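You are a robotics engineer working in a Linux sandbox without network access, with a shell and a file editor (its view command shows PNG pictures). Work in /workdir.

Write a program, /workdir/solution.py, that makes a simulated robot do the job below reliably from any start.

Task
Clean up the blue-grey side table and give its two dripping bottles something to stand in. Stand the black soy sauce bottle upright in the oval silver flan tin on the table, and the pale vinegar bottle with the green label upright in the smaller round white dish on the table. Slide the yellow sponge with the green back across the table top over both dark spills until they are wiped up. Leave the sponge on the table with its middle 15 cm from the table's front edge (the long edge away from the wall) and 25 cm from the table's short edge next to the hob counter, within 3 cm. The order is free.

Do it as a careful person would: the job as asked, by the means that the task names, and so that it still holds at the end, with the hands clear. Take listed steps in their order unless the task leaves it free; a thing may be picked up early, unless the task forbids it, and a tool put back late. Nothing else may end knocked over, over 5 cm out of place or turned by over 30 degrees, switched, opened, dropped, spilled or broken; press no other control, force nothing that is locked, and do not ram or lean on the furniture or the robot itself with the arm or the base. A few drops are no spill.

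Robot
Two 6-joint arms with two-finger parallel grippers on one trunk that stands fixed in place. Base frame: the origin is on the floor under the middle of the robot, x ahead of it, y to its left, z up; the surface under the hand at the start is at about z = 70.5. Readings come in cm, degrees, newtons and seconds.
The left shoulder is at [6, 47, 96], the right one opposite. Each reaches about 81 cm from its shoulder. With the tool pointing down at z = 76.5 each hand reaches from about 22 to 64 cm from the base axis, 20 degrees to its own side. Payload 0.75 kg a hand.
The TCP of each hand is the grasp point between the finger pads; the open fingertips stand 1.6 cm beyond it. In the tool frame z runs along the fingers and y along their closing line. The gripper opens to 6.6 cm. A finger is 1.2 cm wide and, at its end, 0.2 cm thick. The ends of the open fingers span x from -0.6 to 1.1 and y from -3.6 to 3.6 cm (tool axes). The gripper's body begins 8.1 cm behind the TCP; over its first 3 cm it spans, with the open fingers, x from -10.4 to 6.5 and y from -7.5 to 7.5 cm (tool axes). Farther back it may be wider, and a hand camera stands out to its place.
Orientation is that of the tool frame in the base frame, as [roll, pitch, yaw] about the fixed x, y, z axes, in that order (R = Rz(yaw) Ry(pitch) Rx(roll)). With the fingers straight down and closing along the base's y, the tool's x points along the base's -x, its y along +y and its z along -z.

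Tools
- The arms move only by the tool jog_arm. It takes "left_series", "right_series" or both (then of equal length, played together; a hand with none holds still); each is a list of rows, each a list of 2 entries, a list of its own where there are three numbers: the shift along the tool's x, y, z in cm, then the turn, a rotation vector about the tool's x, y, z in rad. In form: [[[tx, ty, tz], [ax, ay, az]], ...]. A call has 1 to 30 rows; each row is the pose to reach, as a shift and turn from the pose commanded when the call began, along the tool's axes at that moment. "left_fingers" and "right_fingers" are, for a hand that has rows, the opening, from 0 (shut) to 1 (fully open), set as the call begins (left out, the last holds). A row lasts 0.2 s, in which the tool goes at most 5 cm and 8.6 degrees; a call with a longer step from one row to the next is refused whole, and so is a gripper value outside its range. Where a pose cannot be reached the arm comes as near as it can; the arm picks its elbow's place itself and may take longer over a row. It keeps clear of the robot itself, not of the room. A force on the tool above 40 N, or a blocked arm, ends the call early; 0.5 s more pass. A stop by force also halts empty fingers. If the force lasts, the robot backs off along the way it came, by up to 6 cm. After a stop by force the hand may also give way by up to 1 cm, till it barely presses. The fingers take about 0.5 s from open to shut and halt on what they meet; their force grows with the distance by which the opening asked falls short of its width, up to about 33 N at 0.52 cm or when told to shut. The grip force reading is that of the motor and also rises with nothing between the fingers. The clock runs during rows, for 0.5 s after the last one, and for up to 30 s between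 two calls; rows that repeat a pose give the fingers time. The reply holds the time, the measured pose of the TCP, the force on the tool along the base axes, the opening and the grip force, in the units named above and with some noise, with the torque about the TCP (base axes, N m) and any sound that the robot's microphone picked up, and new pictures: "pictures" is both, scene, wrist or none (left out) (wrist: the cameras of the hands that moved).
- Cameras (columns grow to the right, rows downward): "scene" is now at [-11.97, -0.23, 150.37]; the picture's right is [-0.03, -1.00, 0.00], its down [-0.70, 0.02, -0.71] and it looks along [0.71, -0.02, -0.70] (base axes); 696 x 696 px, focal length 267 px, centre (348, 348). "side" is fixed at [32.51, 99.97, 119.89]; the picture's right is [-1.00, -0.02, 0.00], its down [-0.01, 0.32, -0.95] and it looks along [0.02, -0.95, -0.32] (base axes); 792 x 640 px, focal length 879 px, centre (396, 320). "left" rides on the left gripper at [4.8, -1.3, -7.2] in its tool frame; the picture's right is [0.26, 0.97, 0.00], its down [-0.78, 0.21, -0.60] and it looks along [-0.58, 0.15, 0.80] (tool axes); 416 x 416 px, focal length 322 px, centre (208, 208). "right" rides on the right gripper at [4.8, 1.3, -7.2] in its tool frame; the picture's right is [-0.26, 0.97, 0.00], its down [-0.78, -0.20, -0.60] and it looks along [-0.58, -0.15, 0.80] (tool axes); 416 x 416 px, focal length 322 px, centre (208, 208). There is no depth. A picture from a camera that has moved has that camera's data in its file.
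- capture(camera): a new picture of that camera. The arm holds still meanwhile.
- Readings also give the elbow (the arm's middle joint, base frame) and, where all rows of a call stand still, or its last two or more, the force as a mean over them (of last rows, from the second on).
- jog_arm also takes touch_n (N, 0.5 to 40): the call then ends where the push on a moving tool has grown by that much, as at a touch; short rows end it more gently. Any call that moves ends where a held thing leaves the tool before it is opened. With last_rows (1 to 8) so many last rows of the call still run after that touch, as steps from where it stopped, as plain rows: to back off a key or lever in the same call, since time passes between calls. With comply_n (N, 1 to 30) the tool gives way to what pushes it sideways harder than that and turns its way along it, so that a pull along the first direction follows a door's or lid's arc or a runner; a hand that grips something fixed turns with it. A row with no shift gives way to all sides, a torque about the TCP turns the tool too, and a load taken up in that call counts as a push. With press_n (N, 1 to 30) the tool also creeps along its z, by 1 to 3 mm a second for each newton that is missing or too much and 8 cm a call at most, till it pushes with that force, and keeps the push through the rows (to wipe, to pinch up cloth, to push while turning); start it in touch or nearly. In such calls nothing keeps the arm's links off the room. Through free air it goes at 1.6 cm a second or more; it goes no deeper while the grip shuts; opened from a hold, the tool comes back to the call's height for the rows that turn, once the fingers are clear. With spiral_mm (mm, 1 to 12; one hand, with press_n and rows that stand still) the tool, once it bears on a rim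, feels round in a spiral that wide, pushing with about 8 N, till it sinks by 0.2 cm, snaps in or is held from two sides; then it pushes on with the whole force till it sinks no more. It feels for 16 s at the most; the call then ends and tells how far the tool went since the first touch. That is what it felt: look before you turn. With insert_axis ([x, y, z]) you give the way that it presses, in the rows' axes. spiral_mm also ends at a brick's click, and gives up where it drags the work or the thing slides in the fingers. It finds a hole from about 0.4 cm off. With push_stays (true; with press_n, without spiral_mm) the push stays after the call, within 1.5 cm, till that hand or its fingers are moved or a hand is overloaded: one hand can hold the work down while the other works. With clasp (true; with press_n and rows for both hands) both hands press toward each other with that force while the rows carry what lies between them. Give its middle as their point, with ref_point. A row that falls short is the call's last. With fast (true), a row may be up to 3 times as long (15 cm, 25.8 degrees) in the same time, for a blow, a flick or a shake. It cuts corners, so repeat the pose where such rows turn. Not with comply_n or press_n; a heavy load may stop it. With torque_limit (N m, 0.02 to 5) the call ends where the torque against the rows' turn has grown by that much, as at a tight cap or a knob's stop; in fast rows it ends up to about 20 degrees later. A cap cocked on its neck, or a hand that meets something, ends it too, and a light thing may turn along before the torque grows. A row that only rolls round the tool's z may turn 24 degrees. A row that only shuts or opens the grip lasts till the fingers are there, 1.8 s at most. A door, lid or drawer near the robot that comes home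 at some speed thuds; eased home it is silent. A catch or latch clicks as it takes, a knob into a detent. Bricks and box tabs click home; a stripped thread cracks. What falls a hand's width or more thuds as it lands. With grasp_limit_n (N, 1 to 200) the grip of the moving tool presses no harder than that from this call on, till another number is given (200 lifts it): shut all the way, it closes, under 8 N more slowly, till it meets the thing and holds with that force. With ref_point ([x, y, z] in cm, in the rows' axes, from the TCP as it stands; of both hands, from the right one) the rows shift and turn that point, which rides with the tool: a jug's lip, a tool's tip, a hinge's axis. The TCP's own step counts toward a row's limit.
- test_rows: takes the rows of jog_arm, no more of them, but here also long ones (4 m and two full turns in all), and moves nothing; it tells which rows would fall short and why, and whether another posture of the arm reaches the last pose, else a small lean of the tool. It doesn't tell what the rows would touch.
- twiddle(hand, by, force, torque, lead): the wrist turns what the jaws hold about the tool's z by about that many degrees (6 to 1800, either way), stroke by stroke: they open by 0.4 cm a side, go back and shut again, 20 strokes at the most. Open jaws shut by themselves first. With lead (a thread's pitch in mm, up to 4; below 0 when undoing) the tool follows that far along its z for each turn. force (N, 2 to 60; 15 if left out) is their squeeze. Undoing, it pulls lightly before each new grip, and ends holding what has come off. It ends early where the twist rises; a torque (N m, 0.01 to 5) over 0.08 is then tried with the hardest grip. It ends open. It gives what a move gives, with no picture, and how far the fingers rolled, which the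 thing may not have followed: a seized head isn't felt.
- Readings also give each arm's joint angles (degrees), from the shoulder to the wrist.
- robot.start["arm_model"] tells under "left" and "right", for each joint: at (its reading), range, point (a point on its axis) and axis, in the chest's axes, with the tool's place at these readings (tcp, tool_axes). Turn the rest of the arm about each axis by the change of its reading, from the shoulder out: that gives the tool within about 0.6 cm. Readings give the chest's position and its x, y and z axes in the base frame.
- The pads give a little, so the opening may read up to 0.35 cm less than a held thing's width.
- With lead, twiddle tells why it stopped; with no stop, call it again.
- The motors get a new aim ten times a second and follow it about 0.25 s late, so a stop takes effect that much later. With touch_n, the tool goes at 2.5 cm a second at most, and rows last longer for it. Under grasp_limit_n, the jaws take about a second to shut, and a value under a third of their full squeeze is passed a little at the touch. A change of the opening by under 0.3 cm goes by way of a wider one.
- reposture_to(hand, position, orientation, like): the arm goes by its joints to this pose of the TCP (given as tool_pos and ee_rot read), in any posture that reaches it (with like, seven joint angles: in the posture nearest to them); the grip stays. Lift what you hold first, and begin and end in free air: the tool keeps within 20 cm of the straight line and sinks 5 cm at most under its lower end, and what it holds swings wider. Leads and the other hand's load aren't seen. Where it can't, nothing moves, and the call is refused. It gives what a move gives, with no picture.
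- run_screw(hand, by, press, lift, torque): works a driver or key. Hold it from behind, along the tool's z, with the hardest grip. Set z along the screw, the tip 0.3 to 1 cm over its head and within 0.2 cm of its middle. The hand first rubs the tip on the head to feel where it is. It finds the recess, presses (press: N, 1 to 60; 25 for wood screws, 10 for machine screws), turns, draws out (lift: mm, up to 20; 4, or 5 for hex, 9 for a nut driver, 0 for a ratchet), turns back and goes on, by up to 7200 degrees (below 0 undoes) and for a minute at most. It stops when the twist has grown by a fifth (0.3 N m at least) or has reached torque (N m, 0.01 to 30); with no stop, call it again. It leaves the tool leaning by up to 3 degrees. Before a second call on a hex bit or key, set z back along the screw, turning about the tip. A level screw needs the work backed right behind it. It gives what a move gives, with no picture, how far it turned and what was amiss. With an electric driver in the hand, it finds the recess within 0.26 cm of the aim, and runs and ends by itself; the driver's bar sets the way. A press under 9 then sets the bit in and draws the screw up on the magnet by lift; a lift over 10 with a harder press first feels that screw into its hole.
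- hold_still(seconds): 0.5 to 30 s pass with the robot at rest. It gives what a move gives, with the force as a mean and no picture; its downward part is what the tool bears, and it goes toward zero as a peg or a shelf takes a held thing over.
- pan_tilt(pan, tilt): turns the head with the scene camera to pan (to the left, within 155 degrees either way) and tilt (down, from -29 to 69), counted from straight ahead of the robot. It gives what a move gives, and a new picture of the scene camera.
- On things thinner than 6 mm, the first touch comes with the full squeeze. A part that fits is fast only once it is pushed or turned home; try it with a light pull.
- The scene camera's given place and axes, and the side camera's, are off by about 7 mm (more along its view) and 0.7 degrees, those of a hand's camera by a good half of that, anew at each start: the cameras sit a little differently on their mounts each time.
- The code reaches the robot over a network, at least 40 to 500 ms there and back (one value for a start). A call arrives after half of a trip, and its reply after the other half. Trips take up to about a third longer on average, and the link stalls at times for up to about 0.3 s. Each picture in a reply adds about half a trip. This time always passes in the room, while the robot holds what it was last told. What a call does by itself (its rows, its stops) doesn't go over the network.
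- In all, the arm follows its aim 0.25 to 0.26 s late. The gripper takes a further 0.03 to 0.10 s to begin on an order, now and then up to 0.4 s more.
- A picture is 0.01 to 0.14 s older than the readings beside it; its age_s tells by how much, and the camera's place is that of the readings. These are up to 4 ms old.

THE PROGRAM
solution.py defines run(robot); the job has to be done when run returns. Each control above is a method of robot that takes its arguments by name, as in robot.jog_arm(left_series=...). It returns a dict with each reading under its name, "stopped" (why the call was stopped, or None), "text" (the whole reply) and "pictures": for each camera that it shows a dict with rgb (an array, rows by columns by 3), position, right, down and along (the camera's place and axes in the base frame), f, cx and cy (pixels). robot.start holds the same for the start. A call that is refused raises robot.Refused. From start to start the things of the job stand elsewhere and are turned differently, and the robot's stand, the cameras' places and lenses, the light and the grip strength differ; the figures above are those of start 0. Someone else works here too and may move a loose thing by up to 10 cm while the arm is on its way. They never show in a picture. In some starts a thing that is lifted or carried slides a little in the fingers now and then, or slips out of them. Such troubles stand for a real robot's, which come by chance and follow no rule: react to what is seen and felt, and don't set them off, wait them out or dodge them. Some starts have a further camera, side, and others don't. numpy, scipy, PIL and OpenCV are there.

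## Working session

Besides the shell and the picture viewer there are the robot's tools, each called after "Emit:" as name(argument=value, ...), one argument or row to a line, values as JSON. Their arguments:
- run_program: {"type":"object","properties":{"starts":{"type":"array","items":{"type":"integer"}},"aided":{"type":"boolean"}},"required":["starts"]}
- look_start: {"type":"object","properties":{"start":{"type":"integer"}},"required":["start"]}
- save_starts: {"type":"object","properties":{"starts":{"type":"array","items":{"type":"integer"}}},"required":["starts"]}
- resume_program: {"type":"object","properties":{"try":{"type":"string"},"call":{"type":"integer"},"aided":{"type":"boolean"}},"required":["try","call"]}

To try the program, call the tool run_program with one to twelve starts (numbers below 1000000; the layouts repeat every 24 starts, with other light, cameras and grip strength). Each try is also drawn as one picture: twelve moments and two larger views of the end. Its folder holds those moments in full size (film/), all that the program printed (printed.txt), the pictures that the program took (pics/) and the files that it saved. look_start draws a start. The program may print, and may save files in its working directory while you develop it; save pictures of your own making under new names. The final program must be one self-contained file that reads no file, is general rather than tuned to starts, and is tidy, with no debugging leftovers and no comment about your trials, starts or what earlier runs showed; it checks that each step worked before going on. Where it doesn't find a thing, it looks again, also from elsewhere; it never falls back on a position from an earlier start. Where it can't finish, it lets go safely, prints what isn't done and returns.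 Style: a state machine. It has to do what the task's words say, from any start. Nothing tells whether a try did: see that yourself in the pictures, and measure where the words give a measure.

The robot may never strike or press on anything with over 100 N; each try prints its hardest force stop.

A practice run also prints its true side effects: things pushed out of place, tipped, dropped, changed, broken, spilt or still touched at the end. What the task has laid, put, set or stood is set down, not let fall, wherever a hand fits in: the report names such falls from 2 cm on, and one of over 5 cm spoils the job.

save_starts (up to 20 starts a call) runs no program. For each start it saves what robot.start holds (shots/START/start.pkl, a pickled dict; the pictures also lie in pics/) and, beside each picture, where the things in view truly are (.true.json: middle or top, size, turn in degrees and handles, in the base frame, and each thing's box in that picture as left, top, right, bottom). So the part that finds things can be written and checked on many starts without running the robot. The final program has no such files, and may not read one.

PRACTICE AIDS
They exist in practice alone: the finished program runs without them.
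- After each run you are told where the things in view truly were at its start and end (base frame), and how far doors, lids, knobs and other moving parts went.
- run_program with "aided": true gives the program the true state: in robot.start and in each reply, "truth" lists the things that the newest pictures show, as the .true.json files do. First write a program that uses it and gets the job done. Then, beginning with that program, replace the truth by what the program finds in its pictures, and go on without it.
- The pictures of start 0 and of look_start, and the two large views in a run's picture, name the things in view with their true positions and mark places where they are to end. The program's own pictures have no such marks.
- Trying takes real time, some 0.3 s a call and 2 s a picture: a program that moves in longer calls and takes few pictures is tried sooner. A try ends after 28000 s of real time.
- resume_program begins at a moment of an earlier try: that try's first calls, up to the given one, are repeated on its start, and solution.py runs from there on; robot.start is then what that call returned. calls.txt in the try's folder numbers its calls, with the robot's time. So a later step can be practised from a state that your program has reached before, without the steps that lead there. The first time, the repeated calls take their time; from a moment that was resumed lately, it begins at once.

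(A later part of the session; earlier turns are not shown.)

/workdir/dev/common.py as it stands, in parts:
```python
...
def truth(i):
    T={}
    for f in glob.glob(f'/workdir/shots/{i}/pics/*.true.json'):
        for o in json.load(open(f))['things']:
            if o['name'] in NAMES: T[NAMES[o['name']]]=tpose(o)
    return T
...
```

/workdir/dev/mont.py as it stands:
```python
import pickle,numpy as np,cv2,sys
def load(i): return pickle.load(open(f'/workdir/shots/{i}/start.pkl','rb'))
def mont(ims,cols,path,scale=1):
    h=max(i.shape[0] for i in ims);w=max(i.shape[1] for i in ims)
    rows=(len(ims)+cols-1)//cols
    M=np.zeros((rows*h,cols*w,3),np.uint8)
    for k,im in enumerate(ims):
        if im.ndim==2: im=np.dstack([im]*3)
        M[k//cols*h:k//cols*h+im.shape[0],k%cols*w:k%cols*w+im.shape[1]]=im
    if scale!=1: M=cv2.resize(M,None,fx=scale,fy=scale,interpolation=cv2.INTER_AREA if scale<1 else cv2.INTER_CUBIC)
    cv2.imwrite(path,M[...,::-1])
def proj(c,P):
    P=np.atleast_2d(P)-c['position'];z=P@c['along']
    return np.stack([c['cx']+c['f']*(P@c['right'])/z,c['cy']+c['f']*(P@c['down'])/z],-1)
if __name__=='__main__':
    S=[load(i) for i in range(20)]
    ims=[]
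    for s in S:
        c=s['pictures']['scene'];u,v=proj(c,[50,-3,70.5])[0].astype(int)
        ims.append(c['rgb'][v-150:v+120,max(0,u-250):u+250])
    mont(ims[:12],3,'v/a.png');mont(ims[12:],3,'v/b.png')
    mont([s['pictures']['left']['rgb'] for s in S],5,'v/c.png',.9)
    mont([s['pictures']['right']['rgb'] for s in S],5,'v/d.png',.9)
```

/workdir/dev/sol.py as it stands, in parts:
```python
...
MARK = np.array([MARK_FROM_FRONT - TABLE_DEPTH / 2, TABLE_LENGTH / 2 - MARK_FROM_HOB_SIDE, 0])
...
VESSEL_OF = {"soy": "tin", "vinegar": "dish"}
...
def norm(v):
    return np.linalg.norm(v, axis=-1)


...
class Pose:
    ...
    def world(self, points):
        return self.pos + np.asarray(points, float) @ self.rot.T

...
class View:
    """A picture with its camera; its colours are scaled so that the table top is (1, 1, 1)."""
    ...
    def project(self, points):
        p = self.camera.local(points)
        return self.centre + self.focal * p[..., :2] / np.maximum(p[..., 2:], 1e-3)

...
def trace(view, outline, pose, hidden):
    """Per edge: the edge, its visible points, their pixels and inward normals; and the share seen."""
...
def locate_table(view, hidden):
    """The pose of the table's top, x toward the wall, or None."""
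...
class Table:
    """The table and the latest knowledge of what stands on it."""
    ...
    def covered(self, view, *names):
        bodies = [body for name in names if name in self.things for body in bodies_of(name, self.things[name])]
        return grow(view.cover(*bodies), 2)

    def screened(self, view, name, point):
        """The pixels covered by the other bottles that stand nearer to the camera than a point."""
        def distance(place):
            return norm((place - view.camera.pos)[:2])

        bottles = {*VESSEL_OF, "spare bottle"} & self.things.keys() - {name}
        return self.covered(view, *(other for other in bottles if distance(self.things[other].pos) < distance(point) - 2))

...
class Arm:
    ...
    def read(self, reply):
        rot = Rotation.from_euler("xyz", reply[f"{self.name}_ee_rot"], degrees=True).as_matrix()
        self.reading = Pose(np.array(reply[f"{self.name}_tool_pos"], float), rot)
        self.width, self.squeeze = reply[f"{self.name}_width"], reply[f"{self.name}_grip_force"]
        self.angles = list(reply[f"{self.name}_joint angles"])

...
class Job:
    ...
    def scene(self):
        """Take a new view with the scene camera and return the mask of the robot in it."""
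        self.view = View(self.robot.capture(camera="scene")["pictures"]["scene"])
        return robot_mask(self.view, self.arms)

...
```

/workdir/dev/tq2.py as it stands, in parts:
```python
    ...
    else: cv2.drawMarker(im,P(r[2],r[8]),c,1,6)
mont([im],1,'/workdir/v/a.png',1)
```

View /workdir/runs/010_start59/film.png

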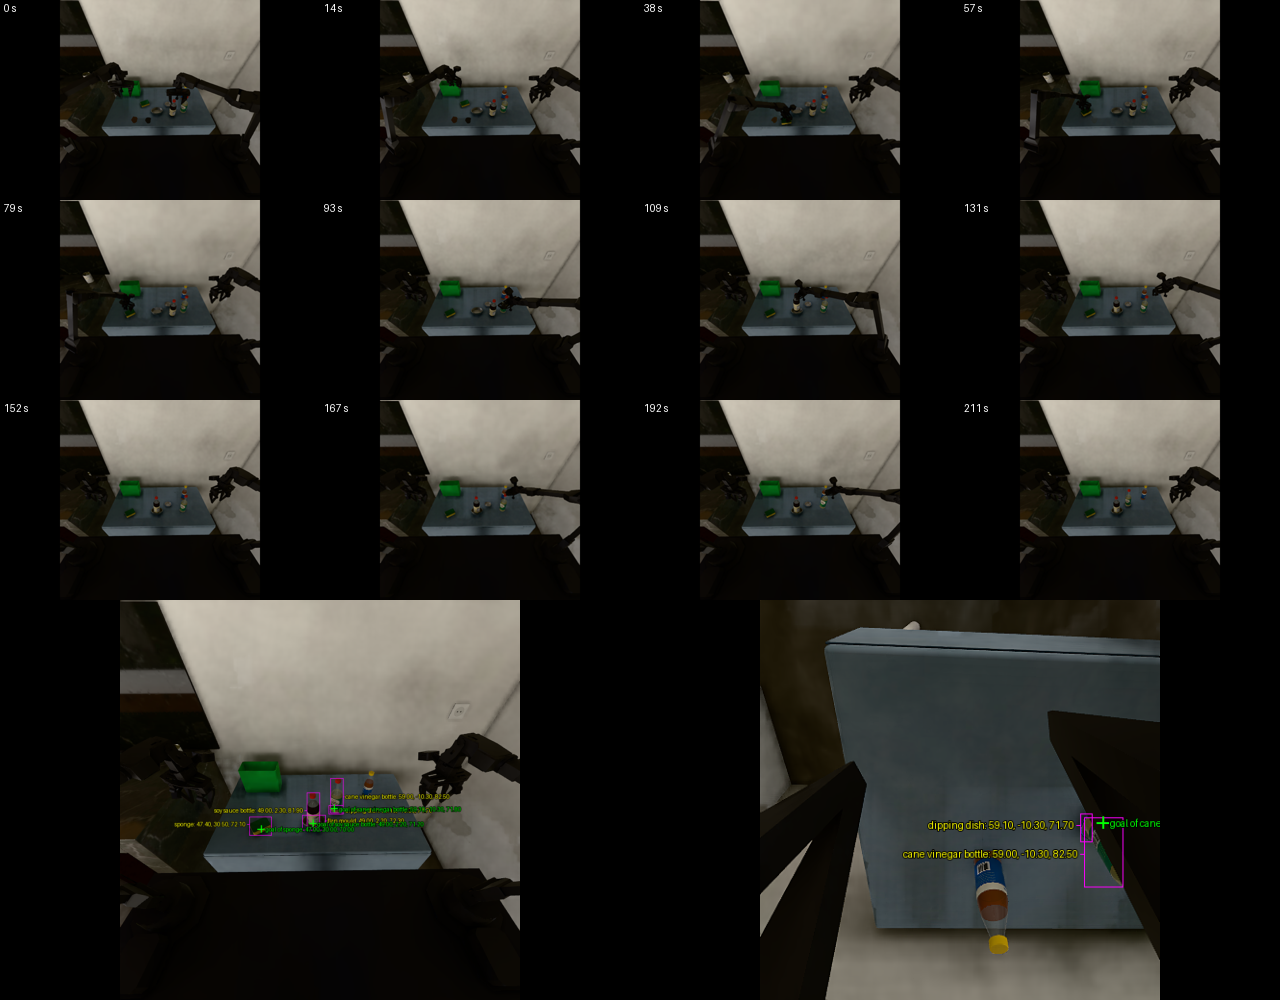

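```bash
cd /workdir && grep -B12 -A3 "no longer" runs/010_start48/printed.txt | grep -E "survey|no longer" | sed -E 's/caddy \[[^]]*\]//; s/spare bottle \[[^]]*\]//' | cut -c1-220; echo; grep -n -E "held_cap|cap in hand|^[A-Z_]+:|==" runs/010_start81/printed.txt | tail -42 | cut -c1-170; echo; grep -A8 "== place_sponge" runs/010_start84/printed.txt | sed -E 's/caddy \[[^]]*\]//; s/spare bottle \[[^]]*\]//' | cut -c1-230
```

```text
   64 survey  dish [ 63.6 -17.4] soy [57.3 -0.6] z0.4 lean 0.8  sponge [42.3 27.1] 59 tin [57. -1.] 107 vinegar [ 46.1 -29.9] z0.0 lean 1.0 {'tin': 1.0, 'dish': 1.0} mark [42.3 27. ] []
   66 survey  dish [ 63.5 -17.4] soy [55.4 -0.6] z0.4 lean 6.3  sponge [42.3 27.1] 59 tin [57. -1.] 107 vinegar [ 46.1 -29.9] z0.0 lean 0.9 {'tin': 1.0, 'dish': 1.0} mark [42.3 27. ] []
TAKE_BOTTLE: no longer where it was: soy
   68 survey  dish [ 63.5 -17.4] soy [57.3 -0.6] z0.4 lean 0.8  sponge [42.3 27.1] 59 tin [57. -1.] 107 vinegar [ 46.1 -29.9] z0.0 lean 0.9 {'tin': 1.0, 'dish': 1.0} mark [42.3 27. ] []

60:      cap in hand [-0.38  0.1  -0.92] foot [59.29 -0.93  0.43]
62:== look 34 t 45.9 real 172
65:== choose 36 t 52.0 real 193
67:== press_sponge 36 t 52.0 real 194
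81:== wipe 45 t 66.3 real 247
89:== wipe 54 t 94.5 real 454
95:== place_sponge 60 t 109.5 real 544
101:== look 65 t 116.0 real 580
105:== choose 68 t 122.5 real 599
107:== take_bottle 68 t 122.5 real 599
133:   79 fit held_cap 1.00 0.90 [ 43.36 -27.    91.81] [ 0.6  0.3 -0. ] from [ 43.41 -26.92  91.76]
134:      cap in hand [-0.44 -0.05 -1.05] foot [ 43.39 -27.02  -0.01]
136:== carry_bottle 80 t 137.7 real 639
137:   81 fit held_cap 1.00 0.00 [ 43.38 -26.84  96.59] [0. 0. 0.] from [ 43.38 -26.84  96.59]
138:      cap in hand [-0.44 -0.05 -1.05] foot [ 43.66 -26.77   4.77]
139:CARRY_BOTTLE: the hand's camera does not show the cap between the fingers
140:== recover 81 t 137.7 real 641
142:== carry_bottle 82 t 139.4 real 646
143:   83 fit held_cap 1.00 0.00 [ 43.47 -26.81  96.34] [0. 0. 0.] from [ 43.47 -26.81  96.34]
144:      cap in hand [-0.44 -0.05 -1.05] foot [ 43.74 -26.6    4.52]
145:CARRY_BOTTLE: the hand's camera does not show the cap between the fingers
146:== recover 83 t 139.4 real 647
148:== carry_bottle 84 t 140.7 real 651
149:   85 fit held_cap 1.00 0.00 [ 43.53 -26.75  96.44] [0. 0. 0.] from [ 43.53 -26.75  96.44]
150:      cap in hand [-0.44 -0.05 -1.05] foot [ 43.76 -26.53   4.62]
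151:CARRY_BOTTLE: the hand's camera does not show the cap between the fingers
152:== recover 85 t 140.7 real 652
158:== look 90 t 148.7 real 676
161:== choose 92 t 153.0 real 688
163:== take_bottle 92 t 153.0 real 688
189:   103 fit held_cap 1.00 1.00 [ 43.83 -26.34  91.88] [1.4 0.7 0. ] from [ 44.09 -26.34  91.79]
190:      cap in hand [-0.25  0.03 -1.24] foot [ 43.77 -26.31   0.06]
192:== carry_bottle 104 t 168.4 real 726
193:   105 fit held_cap 1.00 0.93 [ 43.95 -26.22  96.52] [1.3 0.7 0. ] from [ 44.03 -26.22  96.5 ]
194:      cap in hand [-0.21  0.06 -1.31] foot [ 43.9 -26.1   4.7]
198:   108 fit held_cap 1.00 1.00 [ 56.04 -18.57  96.2 ] [2.2 1.2 0. ] from [ 55.98 -18.57  96.21]
199:      cap in hand [-0.24  0.04 -1.27] foot [ 56.07 -18.64   4.38]
202:== stand_bottle 109 t 172.1 real 744
207:   114 fit held_cap 1.00 0.93 [ 56.12 -18.31  92.93] [1.8 1.  0. ] from [ 56.19 -18.31  92.9 ]
208:      cap in hand [-0.23  0.07 -1.33] foot [ 56.64 -18.33   1.11]
210:== look 115 t 180.4 real 767
213:== choose 117 t 185.5 real 780

== place_sponge 66 t 119.5 real 589
   67 l t 122.0 at [50.39 21.23 74.63] miss [0.49 0.26 0.43] [ 0.1 -0.8  0.1] F [-11.7, 10.5, 8.0] w 5.05 0.6 j [-0.6 51.   2. ]
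      true sponge []
   69 l t 123.7 at [49.94 21.15 74.37] miss [0.53 0.44 0.17] [-0.1 -0.5  0.1] F [12.2, -3.9, 4.6] w 5.05 1.6 j [-0.3 50.7  1.6]
      true sponge []
   71 l t 126.1 at [50.22 21.16 78.46] miss [0.29 0.02 0.1 ] [-0.5  0.1  0.2] F [-3.8, 2.3, -9.3] w 5.0 0.1 j [ 0.2 55.8  1. ]
== look 71 t 126.1 real 622
   72 l t 131.4 at [ 33.09  38.55 107.85] miss [0.08 0.06 0.18] [-0.1 -0.8 -0.1] F [11.9, -4.5, 6.2] w 5.0 0.1 j [-0.2 91.9 -0.2]
   73 grip 1 6.59 0.1 [ 30.42  38.16 107.69]
--
== place_sponge 83 t 147.1 real 678
   84 l t 149.0 at [50.47 21.2  74.59] miss [0.57 0.23 0.39] [-0.2 -0.6  0.4] F [-11.9, 11.3, 7.9] w 5.0 0.0 j [-0.2 52.2  2.3]
      true sponge []
   86 l t 150.8 at [49.67 20.67 74.77] miss [ 0.36 -0.06  0.57] [-0.2 -0.6  0.3] F [17.6, -9.1, -3.0] w 5.0 0.1 j [-0.2 52.   2.7]
      true sponge []
   88 l t 153.2 at [49.69 20.53 78.71] miss [ 0.04 -0.16 -0.08] [-0.1  0.3  0.1] F [-2.7, 1.6, -8.6] w 5.0 0.0 j [ 0.1 57.2  2.5]
== look 88 t 153.2 real 714
   89 l t 158.5 at [ 32.94  38.93 107.41] miss [-0.03 -0.03  0.17] [ 0.1 -0.7 -0.3] F [12.0, -5.3, 4.6] w 5.0 0.0 j [-0.3 92.1  0. ]
   90 grip 1 6.59 0.2 [ 30.37  38.14 107.64]
```

```bash
cd /workdir/dev && cat > endv.py <<'E'
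"""endv.py RUN : the spill area in the last scene picture of each try, brightened"""
from common import *
import os
ims=[]
for d in sorted(glob.glob('/workdir/runs/'+sys.argv[1]+'*')):
    fs=sorted(glob.glob(d+'/pics/*scene.png'))
    for f in (fs[-1],):
        im=cv2.imread(f)[...,::-1].astype(np.float32);j=json.load(open(f[:-4]+'.json'))
        if not ims: print(j)
        pic=dict(j,rgb=im);v=View(pic);p=locate_table(v,np.zeros(v.shape,bool))
        u,w=v.project(p.world([-14,6,3])).astype(int)
        c=np.clip(im[w-62:w+50,u-110:u+110]/v.white.mean()*130,0,255).astype(np.uint8)
        c=cv2.resize(c,None,fx=2.4,fy=2.4,interpolation=cv2.INTER_CUBIC);cv2.putText(c,d.split('start')[-1],(5,22),0,.8,(255,255,0),2);ims.append(c)
mont(ims,3,'/workdir/v/a.png',1)
E
ls ../runs/010_start48/pics | tail -4; python endv.py 010
```

```text
106_right.json
106_right.png
110_scene.json
110_scene.png
{'position': [-12.6, -0.0, 149.4], 'right': [-0.0008, -1.0, 0.0], 'down': [-0.7801, 0.0006, -0.6257], 'along': [0.6257, -0.0005, -0.7801], 'f': 304.8, 'cx': 348.0, 'cy': 348.0, 'age_s': 0.13}
```

View /workdir/v/a.png

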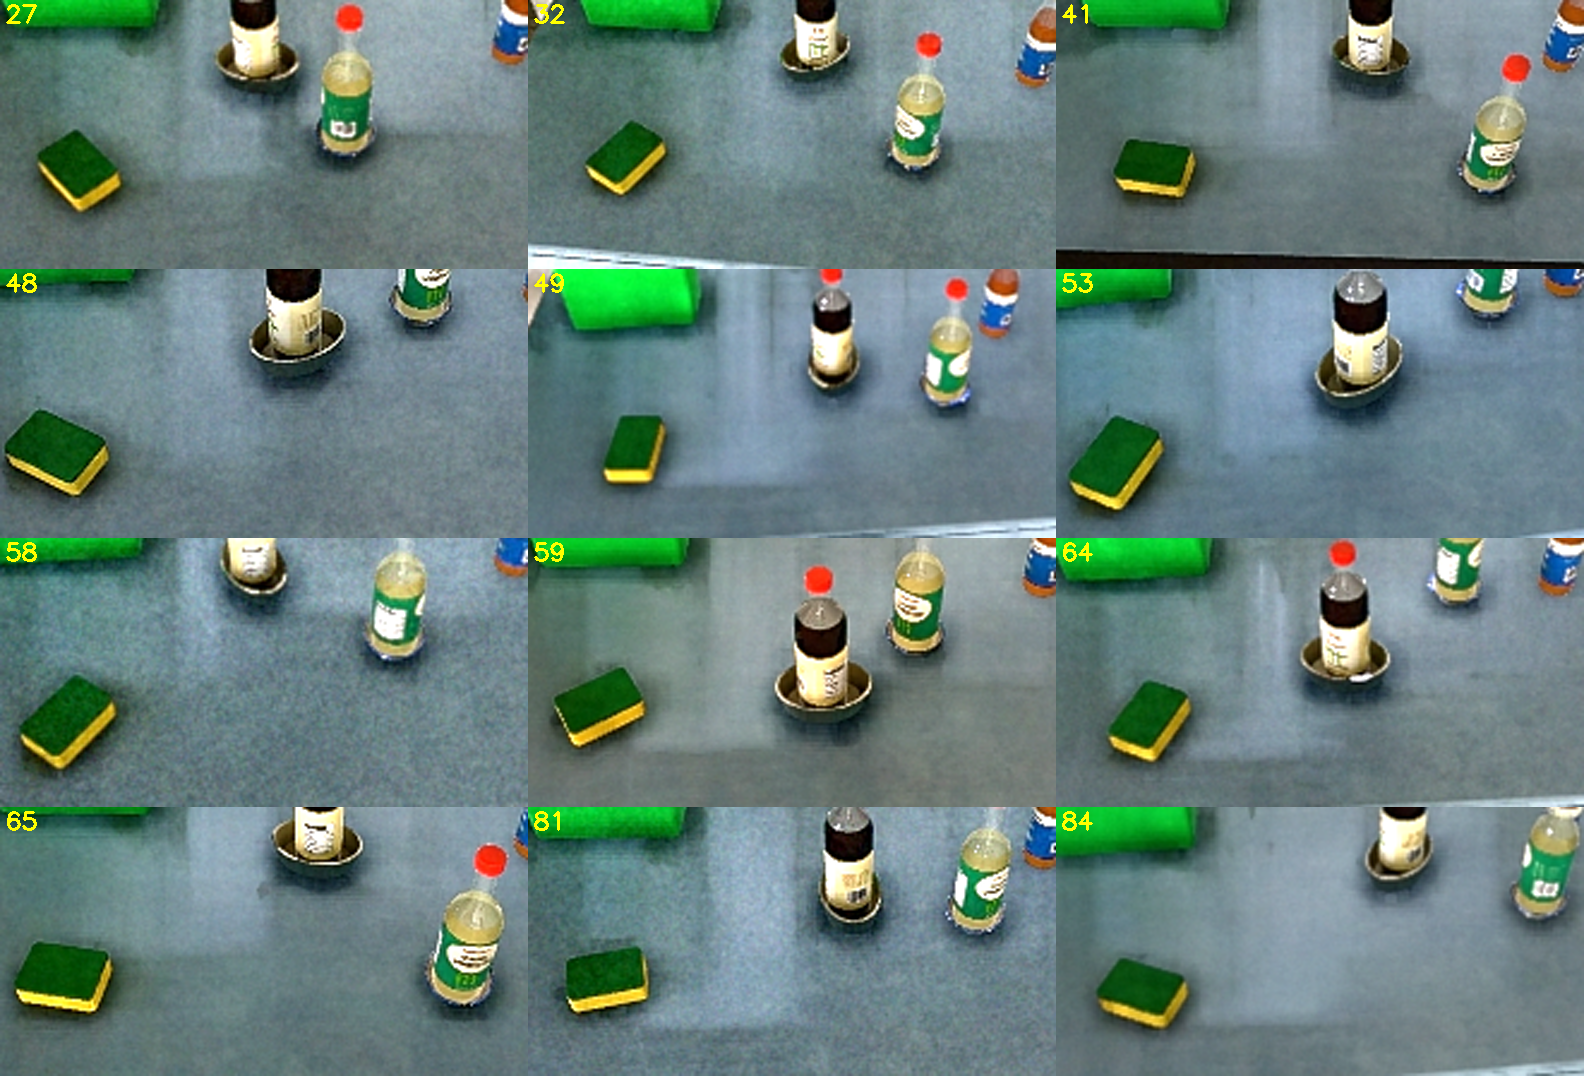

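```bash
cd /workdir && grep -E "survey|error" runs/010_start84/printed.txt | sed -E 's/caddy.*sponge/sponge/; s/tin \[.*mark/mark/' | cut -c1-130 | sed -n 10,24p; cd dev; cp ../v/a.png ../v/end.png; python ov.py 010 81/79,81/81,81/85,48/66:soy 4 1; cp ../v/a.png ../v/b.png; cp ../v/end.png ../v/a.png
```

```text
   27 survey sponge [65.5 12.1] 67 mark [49.2 21.4] [([40.9, 2.0], 29), ([41.8, 16.0], 36)]
   30 survey sponge [65.5 12.1] 66 mark [49.2 21.4] [([40.9, 2.0], 29), ([41.8, 16.0], 36)]
   42 survey sponge [65.5 12.1] 67 mark [49.2 21.4] [([40.9, 2.0], 29), ([41.8, 16.0], 36)]
   44 survey sponge [65.5 12.1] 67 mark [49.2 21.4] [([40.9, 2.0], 29), ([41.8, 16.0], 36)]
   46 survey sponge [65.5 12.1] 67 mark [49.2 21.4] [([40.9, 2.0], 29), ([41.8, 16.0], 36)]
      error [2.59 0.38 0.17] [ 1.3 -1.4 -1.4] mount 0.90
   74 survey sponge [50.8 23.9] 69 mark [49.2 21.4] []
   76 survey sponge [50.8 23.9] 69 mark [49.2 21.4] []
   78 survey sponge [50.8 23.9] 69 mark [49.2 21.4] []
      error [ 2.55  0.85 -0.26] [ 1.6 -0.6 -1.3] mount 0.90
   91 survey sponge [49.  20.9] 64 mark [49.2 21.4] []
   93 survey sponge [49.  20.9] 64 mark [49.2 21.4] []
      error [ 1.87  0.54 -0.11] [ 2.9 -0.   0. ] mount 0.96
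   96 survey sponge [49.  20.9] 64 mark [49.2 21.4] []
      error [ 2.81 -1.31  0.03] [ 5.9 -0.   0. ] mount 0.96
```

View /workdir/v/b.png

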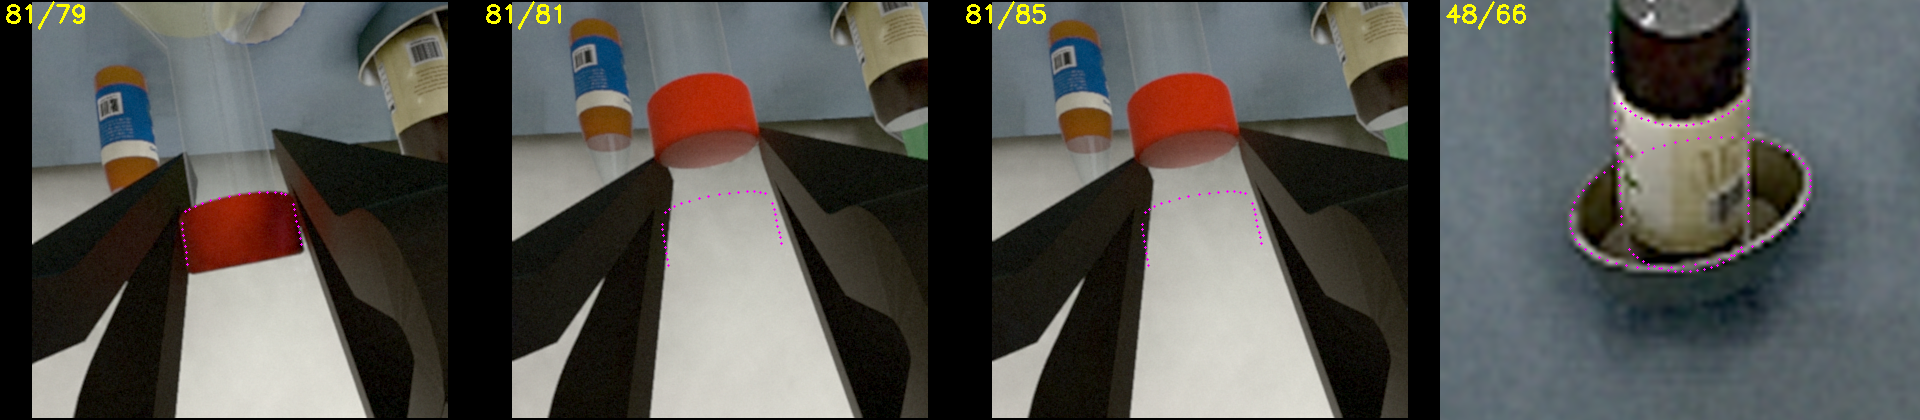

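```bash
cd /workdir/dev && cat > t36.py <<'E'
from common import *
for d in sorted(glob.glob('/workdir/runs/'+sys.argv[1]+'*')):
    s=int(d.split('start')[-1])%24
    if s>19: continue
    T=truth(s);N=[x for x in pickle.load(open(d+'/notes.pkl','rb')) if x[0]=='survey']
    off=Pose(*N[0][3]).world(MARK)-T['table'].world(MARK);o=[]
    for n in('soy','vinegar','tin','dish','sponge'):
        seq=[]
        for x in N:
            if x[8]==n: break
            if n in x[4]:
                e=norm((x[4][n][0]-T[n].pos-off)[:2])
                if n=='sponge' and norm((x[4][n][0]-Pose(*x[3]).world(MARK))[:2])<4: break
                seq.append(e)
        if seq and max(seq)>1.8: o.append((n,np.round(seq,1).tolist()[:14]))
    if o: print(d[-11:],o)
E
python t36.py 00[6789]; python t36.py 010; cat t32.py
```

```text
"""replay hand-camera perception on logged runs"""
from common import *
import sol,re
fo=sol.fit_outline;F=[]
ims=[];V=[]
def spy(*a,**k): f=fo(*a,**k);F.append(f);V[:]=a[:2];return f
sol.fit_outline=spy
for d in sorted(glob.glob('/workdir/runs/'+sys.argv[1]+'*')):
    L=pickle.load(open(d+'/log.pkl','rb'));N=pickle.load(open(d+'/notes.pkl','rb'));txt=open(d+'/printed.txt').read()
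    plans=[(int(a),b) for a,b in re.findall(r'== choose (\d+).*\n +plan (\w+)',txt)];out=[];cnt=Counter()
    R=types.SimpleNamespace(start=L[0][2]);C={h:HandCamera(R,Arm(R,h)) for h in HANDS}
    for i,(n,k,r) in enumerate(L):
        if n!='capture' or k['camera']=='scene': continue
        c=C[k['camera']];c.arm.read([x[2] for x in L[:i] if 'left_width' in x[2]][-1]);R.capture=lambda camera:r;p0,thing=[p for p in plans if p[0]<i][-1];F.clear()
        T=[x for x in N if x[0]=='survey' and x[1]<=p0][-1][4];pose=Pose(*T[thing]);opened=c.arm.width>6.4
        cnt[thing,opened]+=1
        if cnt[thing,opened]>(4 if opened else 5) or cnt[thing,True]>4: continue
        try:
            if thing=='sponge': res=c.sight_sponge(pose) if opened else c.sponge_under_fingers()
            elif opened: res=c.sight_cap(pose);hold=c.arm.pose.inverse()@pose@Pose(CAP_LEVEL*UP)
            else: res=c.held_cap(hold).round(1)
        except Setback as e: res='SETBACK'
        f=best_fit(F)
        if d[-2:]+'/%d'%i in sys.argv[2].split(','): V[0].rgb=(np.float32(r['pictures'][k['camera']]['rgb'])/255)**.6*255/90;ims.append(draw(V[0],[(V[1],f.pose)],1))
        out.append('%d %s %s'%(i,thing[:2],res)+(' %.2f %.2f'%f[1:] if F else '')+(' e%s'%c.arm.error.pos.round(1) if opened else ''))
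    if len(sys.argv)>3: print(d[-11:],re.sub(' +',' ','; '.join(out)))
if ims: mont(ims,3,'/workdir/v/a.png',1)Traceback (most recent call last):
  File "/workdir/dev/t36.py", line 5, in <module>
    T=truth(s);N=[x for x in pickle.load(open(d+'/notes.pkl','rb')) if x[0]=='survey']
                                         ~~~~^^^^^^^^^^^^^^^^^^^^^
FileNotFoundError: [Errno 2] No such file or directory: '/workdir/runs/006_start0/notes.pkl'
```

```bash
cd /workdir/dev && python t36.py '00[789]'; python t36.py 010
```

```text
009_start39 [('sponge', [0.0, 0.0, 0.0, 0.0, 0.1, 0.0, 0.1, 0.1, 0.0, 0.0, 0.0, 19.8, 19.8, 19.8])]
009_start41 [('tin', [0.8, 0.8, 0.8, 11.1, 0.8, 0.8, 0.8, 0.8, 0.8, 0.8, 0.8, 0.8, 0.8, 0.8])]
```

```bash
cd /workdir/dev && cat > t37.py <<'E'
from common import *
import re
for d in sorted(glob.glob('/workdir/runs/00[9]*')+glob.glob('/workdir/runs/010*')):
    if d.endswith('009_start41'): continue
    L=pickle.load(open(d+'/log.pkl','rb'));N=[x for x in pickle.load(open(d+'/notes.pkl','rb')) if x[0]=='survey'];txt=open(d+'/printed.txt').read()
    plans=[(int(a),b) for a,b in re.findall(r'== choose (\d+).*\n +plan (\w+)',txt)];o=[];done=set()
    for p0,n in plans:
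        if n in done: continue
        done.add(n);s=[]
        for x in [x for x in N if x[1]>p0][:2]:
            v=View(L[x[1]][2]['pictures']['scene']);hid=np.unpackbits(x[7])[:696*696].reshape(696,696)>0
            tb=Table(Pose(*x[3]));tb.things={m:Pose(*p) for m,p in x[4].items()}
            if n not in tb.things: s.append(-1);continue
            hid|=tb.covered(v,*VESSEL_OF,'spare bottle','caddy') if n=='sponge' else tb.screened(v,n,tb.things[n].pos)
            s.append(round(trace(v,sponge_outline if n=='sponge' else partial(bottle_outline,n),tb.things[n],hid)[1],2))
        o.append((n[:3],s))
    E=[norm(np.array(e.split(),float)) for e in re.findall(r'error \[([^\]]*)\]',txt)]
    print(d[-11:],sorted(o),'max err %.1f'%max(E))
E
python t37.py
```

```text
009_start28 [('soy', [1.0, 1.0]), ('spo', [1.0, 0.86]), ('vin', [1.0, 1.0])] max err 1.6
009_start30 [('soy', [1.0, 1.0]), ('spo', [1.0, 0.88]), ('vin', [1.0, 1.0])] max err 2.7
009_start31 [('soy', [1.0, 1.0]), ('spo', [1.0, 0.77]), ('vin', [1.0, 1.0])] max err 1.3
009_start39 [('soy', [1.0, 1.0]), ('spo', [1.0, 0.68]), ('vin', [1.0, 1.0])] max err 1.4
009_start42 [('soy', [0.66, 0.63]), ('spo', [1.0, 0.8]), ('vin', [0.71, 0.71])] max err 1.4
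009_start43 [('soy', [1.0, 1.0]), ('spo', [1.0, 0.86]), ('vin', [1.0, 1.0])] max err 2.1
009_start51 [('soy', [1.0, 1.0]), ('spo', [1.0, 0.86]), ('vin', [1.0, 1.0])] max err 2.2
009_start56 [('soy', [1.0, 1.0]), ('spo', [1.0, 0.85]), ('vin', [1.0, 1.0])] max err 2.5
009_start57 [('soy', [1.0, 0.99]), ('spo', [1.0, 0.82]), ('vin', [1.0, 1.0])] max err 3.4
009_start60 [('soy', [1.0, 1.0]), ('spo', [1.0, 0.62]), ('vin', [1.0, 1.0])] max err 5.4
009_start62 [('soy', [1.0, 1.0]), ('spo', [1.0, 0.82]), ('vin', [1.0, 1.0])] max err 2.5
010_start27 [('soy', [1.0, 1.0]), ('spo', [1.0, 0.85]), ('vin', [1.0, 1.0])] max err 1.4
010_start32 [('soy', [1.0, 1.0]), ('spo', [1.0, 0.86]), ('vin', [1.0, 1.0])] max err 3.5
010_start41 [('soy', [1.0, 1.0]), ('spo', [1.0, 0.86]), ('vin', [0.86, 0.86])] max err 3.0
010_start48 [('soy', [1.0, 1.0]), ('spo', [1.0, 0.86]), ('vin', [1.0, 1.0])] max err 3.4
010_start49 [('soy', [1.0, 1.0]), ('spo', [1.0, 0.73]), ('vin', [1.0, 1.0])] max err 3.2
010_start53 [('soy', [1.0, 1.0]), ('spo', [1.0, 0.77]), ('vin', [1.0, 1.0])] max err 1.5
010_start58 [('soy', [1.0, 1.0]), ('spo', [1.0, 0.7]), ('vin', [1.0, 1.0])] max err 3.0
010_start59 [('soy', [1.0, 1.0]), ('spo', [1.0, 0.77]), ('vin', [1.0, 1.0])] max err 1.6
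010_start64 [('soy', [1.0, 1.0]), ('spo', [1.0, 0.7]), ('vin', [1.0, 1.0])] max err 3.5
010_start65 [('soy', [1.0, 1.0]), ('spo', [1.0, 0.85]), ('vin', [0.9, 0.9])] max err 2.8
010_start81 [('soy', [1.0, 1.0]), ('spo', [1.0, 0.85]), ('vin', [1.0, 1.0])] max err 4.1
010_start84 [('soy', [1.0, 1.0]), ('spo', [1.0, 0.62]), ('vin', [1.0, 1.0])] max err 6.7
```

```bash
cd /workdir && grep -E "error|fit <gen|plan " runs/010_start84/printed.txt | head -28 | cut -c1-150;  grep -E "error|plan " runs/009_start60/printed.txt runs/010_start81/printed.txt -h | cut -c1-150
```

```text
   plan soy right 10 [ 69.66 -15.29  70.5 ]
   8 fit <genexpr> 1.00 1.00 [36.51 -9.42 91.6 ] [-1.8 -2.2  0. ] from [36.93 -8.98 90.85]
   8 fit <genexpr> 1.00 1.00 [36.48 -9.45 91.64] [-1.8 -2.2  0. ] from [36.22 -9.73 91.93]
   8 fit <genexpr> 1.00 1.00 [36.53 -9.39 91.56] [-1.8 -2.1  0. ] from [37.65 -8.23 89.76]
   8 fit <genexpr> 1.00 1.00 [36.46 -9.47 91.68] [-1.8 -2.2  0. ] from [ 35.5  -10.48  93.02]
   8 fit <genexpr> 1.00 1.00 [36.56 -9.37 91.52] [-1.7 -2.1  0. ] from [38.36 -7.48 88.68]
      error [1.7  0.61 0.19] [ 2.8 -0.   0. ] mount 0.96
   11 fit <genexpr> 0.27 1.00 [33.16 -5.72 91.19] [-0.1 -0.1 -0. ] from [34.19 -5.79 91.48]
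   11 fit <genexpr> 0.27 1.00 [32.72 -6.49 90.93] [-0.4 -0.5  0. ] from [33.51 -7.07 91.07]
   11 fit <genexpr> 0.27 1.00 [33.76 -4.65 91.51] [ 0.2  0.2 -0. ] from [34.87 -4.52 91.9 ]
   11 fit <genexpr> 0.50 0.00 [32.84 -8.34 90.66] [0. 0. 0.] from [32.84 -8.34 90.66]
   11 fit <genexpr> 0.30 0.92 [34.53 -3.3  91.9 ] [ 0.2  0.2 -0. ] from [35.55 -3.25 92.31]
      error [ 5.3  -2.07  0.53] [2.8 0.  0. ] mount 0.96
   14 fit <genexpr> 1.00 0.98 [37.06 -7.72 91.68] [-0.8 -1.  -0. ] from [36.98 -7.86 91.94]
   14 fit <genexpr> 1.00 0.98 [37.   -7.79 91.65] [-0.8 -1.   0. ] from [36.11 -9.01 91.5 ]
   14 fit <genexpr> 1.00 0.98 [37.11 -7.65 91.7 ] [-0.8 -1.  -0. ] from [37.84 -6.72 92.37]
   14 fit <genexpr> 1.00 0.98 [36.94 -7.87 91.62] [-0.8 -1.  -0. ] from [ 35.25 -10.15  91.07]
   14 fit <genexpr> 1.00 0.98 [37.16 -7.59 91.73] [-0.9 -1.   0. ] from [38.71 -5.57 92.81]
      error [ 6.01 -2.81  0.66] [ 4.1 -0.2  0. ] mount 0.96
   16 fit <genexpr> 0.91 1.00 [39.15 -8.99 91.87] [-2.1 -2.6  0. ] from [38.57 -9.45 92.05]
   16 fit <genexpr> 0.91 0.97 [39.14 -9.   91.86] [-2.1 -2.6  0. ] from [ 37.56 -10.3   91.33]
   16 fit <genexpr> 0.91 0.97 [39.17 -8.98 91.88] [-2.2 -2.7  0. ] from [39.58 -8.61 92.77]
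   16 fit <genexpr> 0.70 0.61 [ 38.14 -10.15  91.09] [0.5 0.6 0. ] from [ 36.56 -11.15  90.61]
   16 fit <genexpr> 0.91 0.97 [39.18 -8.96 91.89] [-2.2 -2.7  0. ] from [40.59 -7.76 93.49]
      error [ 4.61 -2.25  0.72] [ 7.4 -0.6  0. ] mount 0.96
   24 fit <genexpr> 0.95 0.96 [37.13 -7.73 75.4 ] [ 1.   1.1 -0. ] from [37.12 -8.46 75.4 ]
   27 fit <genexpr> 0.89 0.99 [ 63.5  -18.31  75.21] [-0.2  3.3 -0. ] from [ 64.94 -17.38  75.21]
   30 fit <genexpr> 0.90 0.99 [ 69.7  -15.29  75.11] [ 1.  -0.1  0. ] from [ 69.4  -15.5   75.11]
   plan soy right 18 [ 67.96 -15.81  70.5 ]
      error [0.27 0.1  0.15] [2.7 0.  0. ] mount 0.98
      error [ 3.52 -2.3   0.78] [ 2.7  0.  -0. ] mount 0.98
      error [ 4.41 -2.97  0.75] [ 4.5 -0.2  0. ] mount 0.98
      error [ 2.95 -2.49  0.73] [ 5.6 -0.3  0. ] mount 0.98
   plan sponge left 90 [46.98 20.15 70.5 ]
      error [ 0.33 -0.55  0.14] [ 1.1 -1.6  0.1] mount 1.00
   plan vinegar right 48 [ 59.1  -34.65  70.5 ]
      error [ 0.98  0.29 -0.07] [2.9 0.  0. ] mount 0.98
      error [ 1.67 -1.66  0.12] [ 5.6 -0.   0. ] mount 0.98
      error [ 1.12 -1.55  0.19] [ 6.5 -0.   0. ] mount 0.98
   plan soy right 18 [58.74 -1.41 70.5 ]
      error [-1.27  1.84  0.49] [-1.  0.  0.] mount 0.97
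      error [-3.05  2.36  1.4 ] [-2.5 -0.1 -0. ] mount 0.97
      error [-2.89  1.85  1.08] [-2.8 -0.1 -0. ] mount 0.97
   plan sponge left 90 [45.45 29.97 70.5 ]
      error [-1.37  0.23 -0.06] [-1.9  0.7  3.7] mount 0.96
   plan vinegar right 48 [ 55.94 -18.43  70.5 ]
      error [-0.85  1.25  0.51] [-1.7 -0.   0. ] mount 0.97
      error [-1.5   1.79  0.69] [-3.2 -0.1 -0. ] mount 0.97
      error [-1.82  1.44  0.52] [-2.9 -0.  -0. ] mount 0.97
   plan vinegar right 48 [ 55.94 -18.44  70.5 ]
      error [-0.86  1.23  0.54] [-1.5 -0.  -0. ] mount 0.97
      error [-1.49  1.84  0.7 ] [-3.1 -0.1 -0. ] mount 0.97
      error [-1.77  1.44  0.5 ] [-2.8 -0.  -0. ] mount 0.97
```

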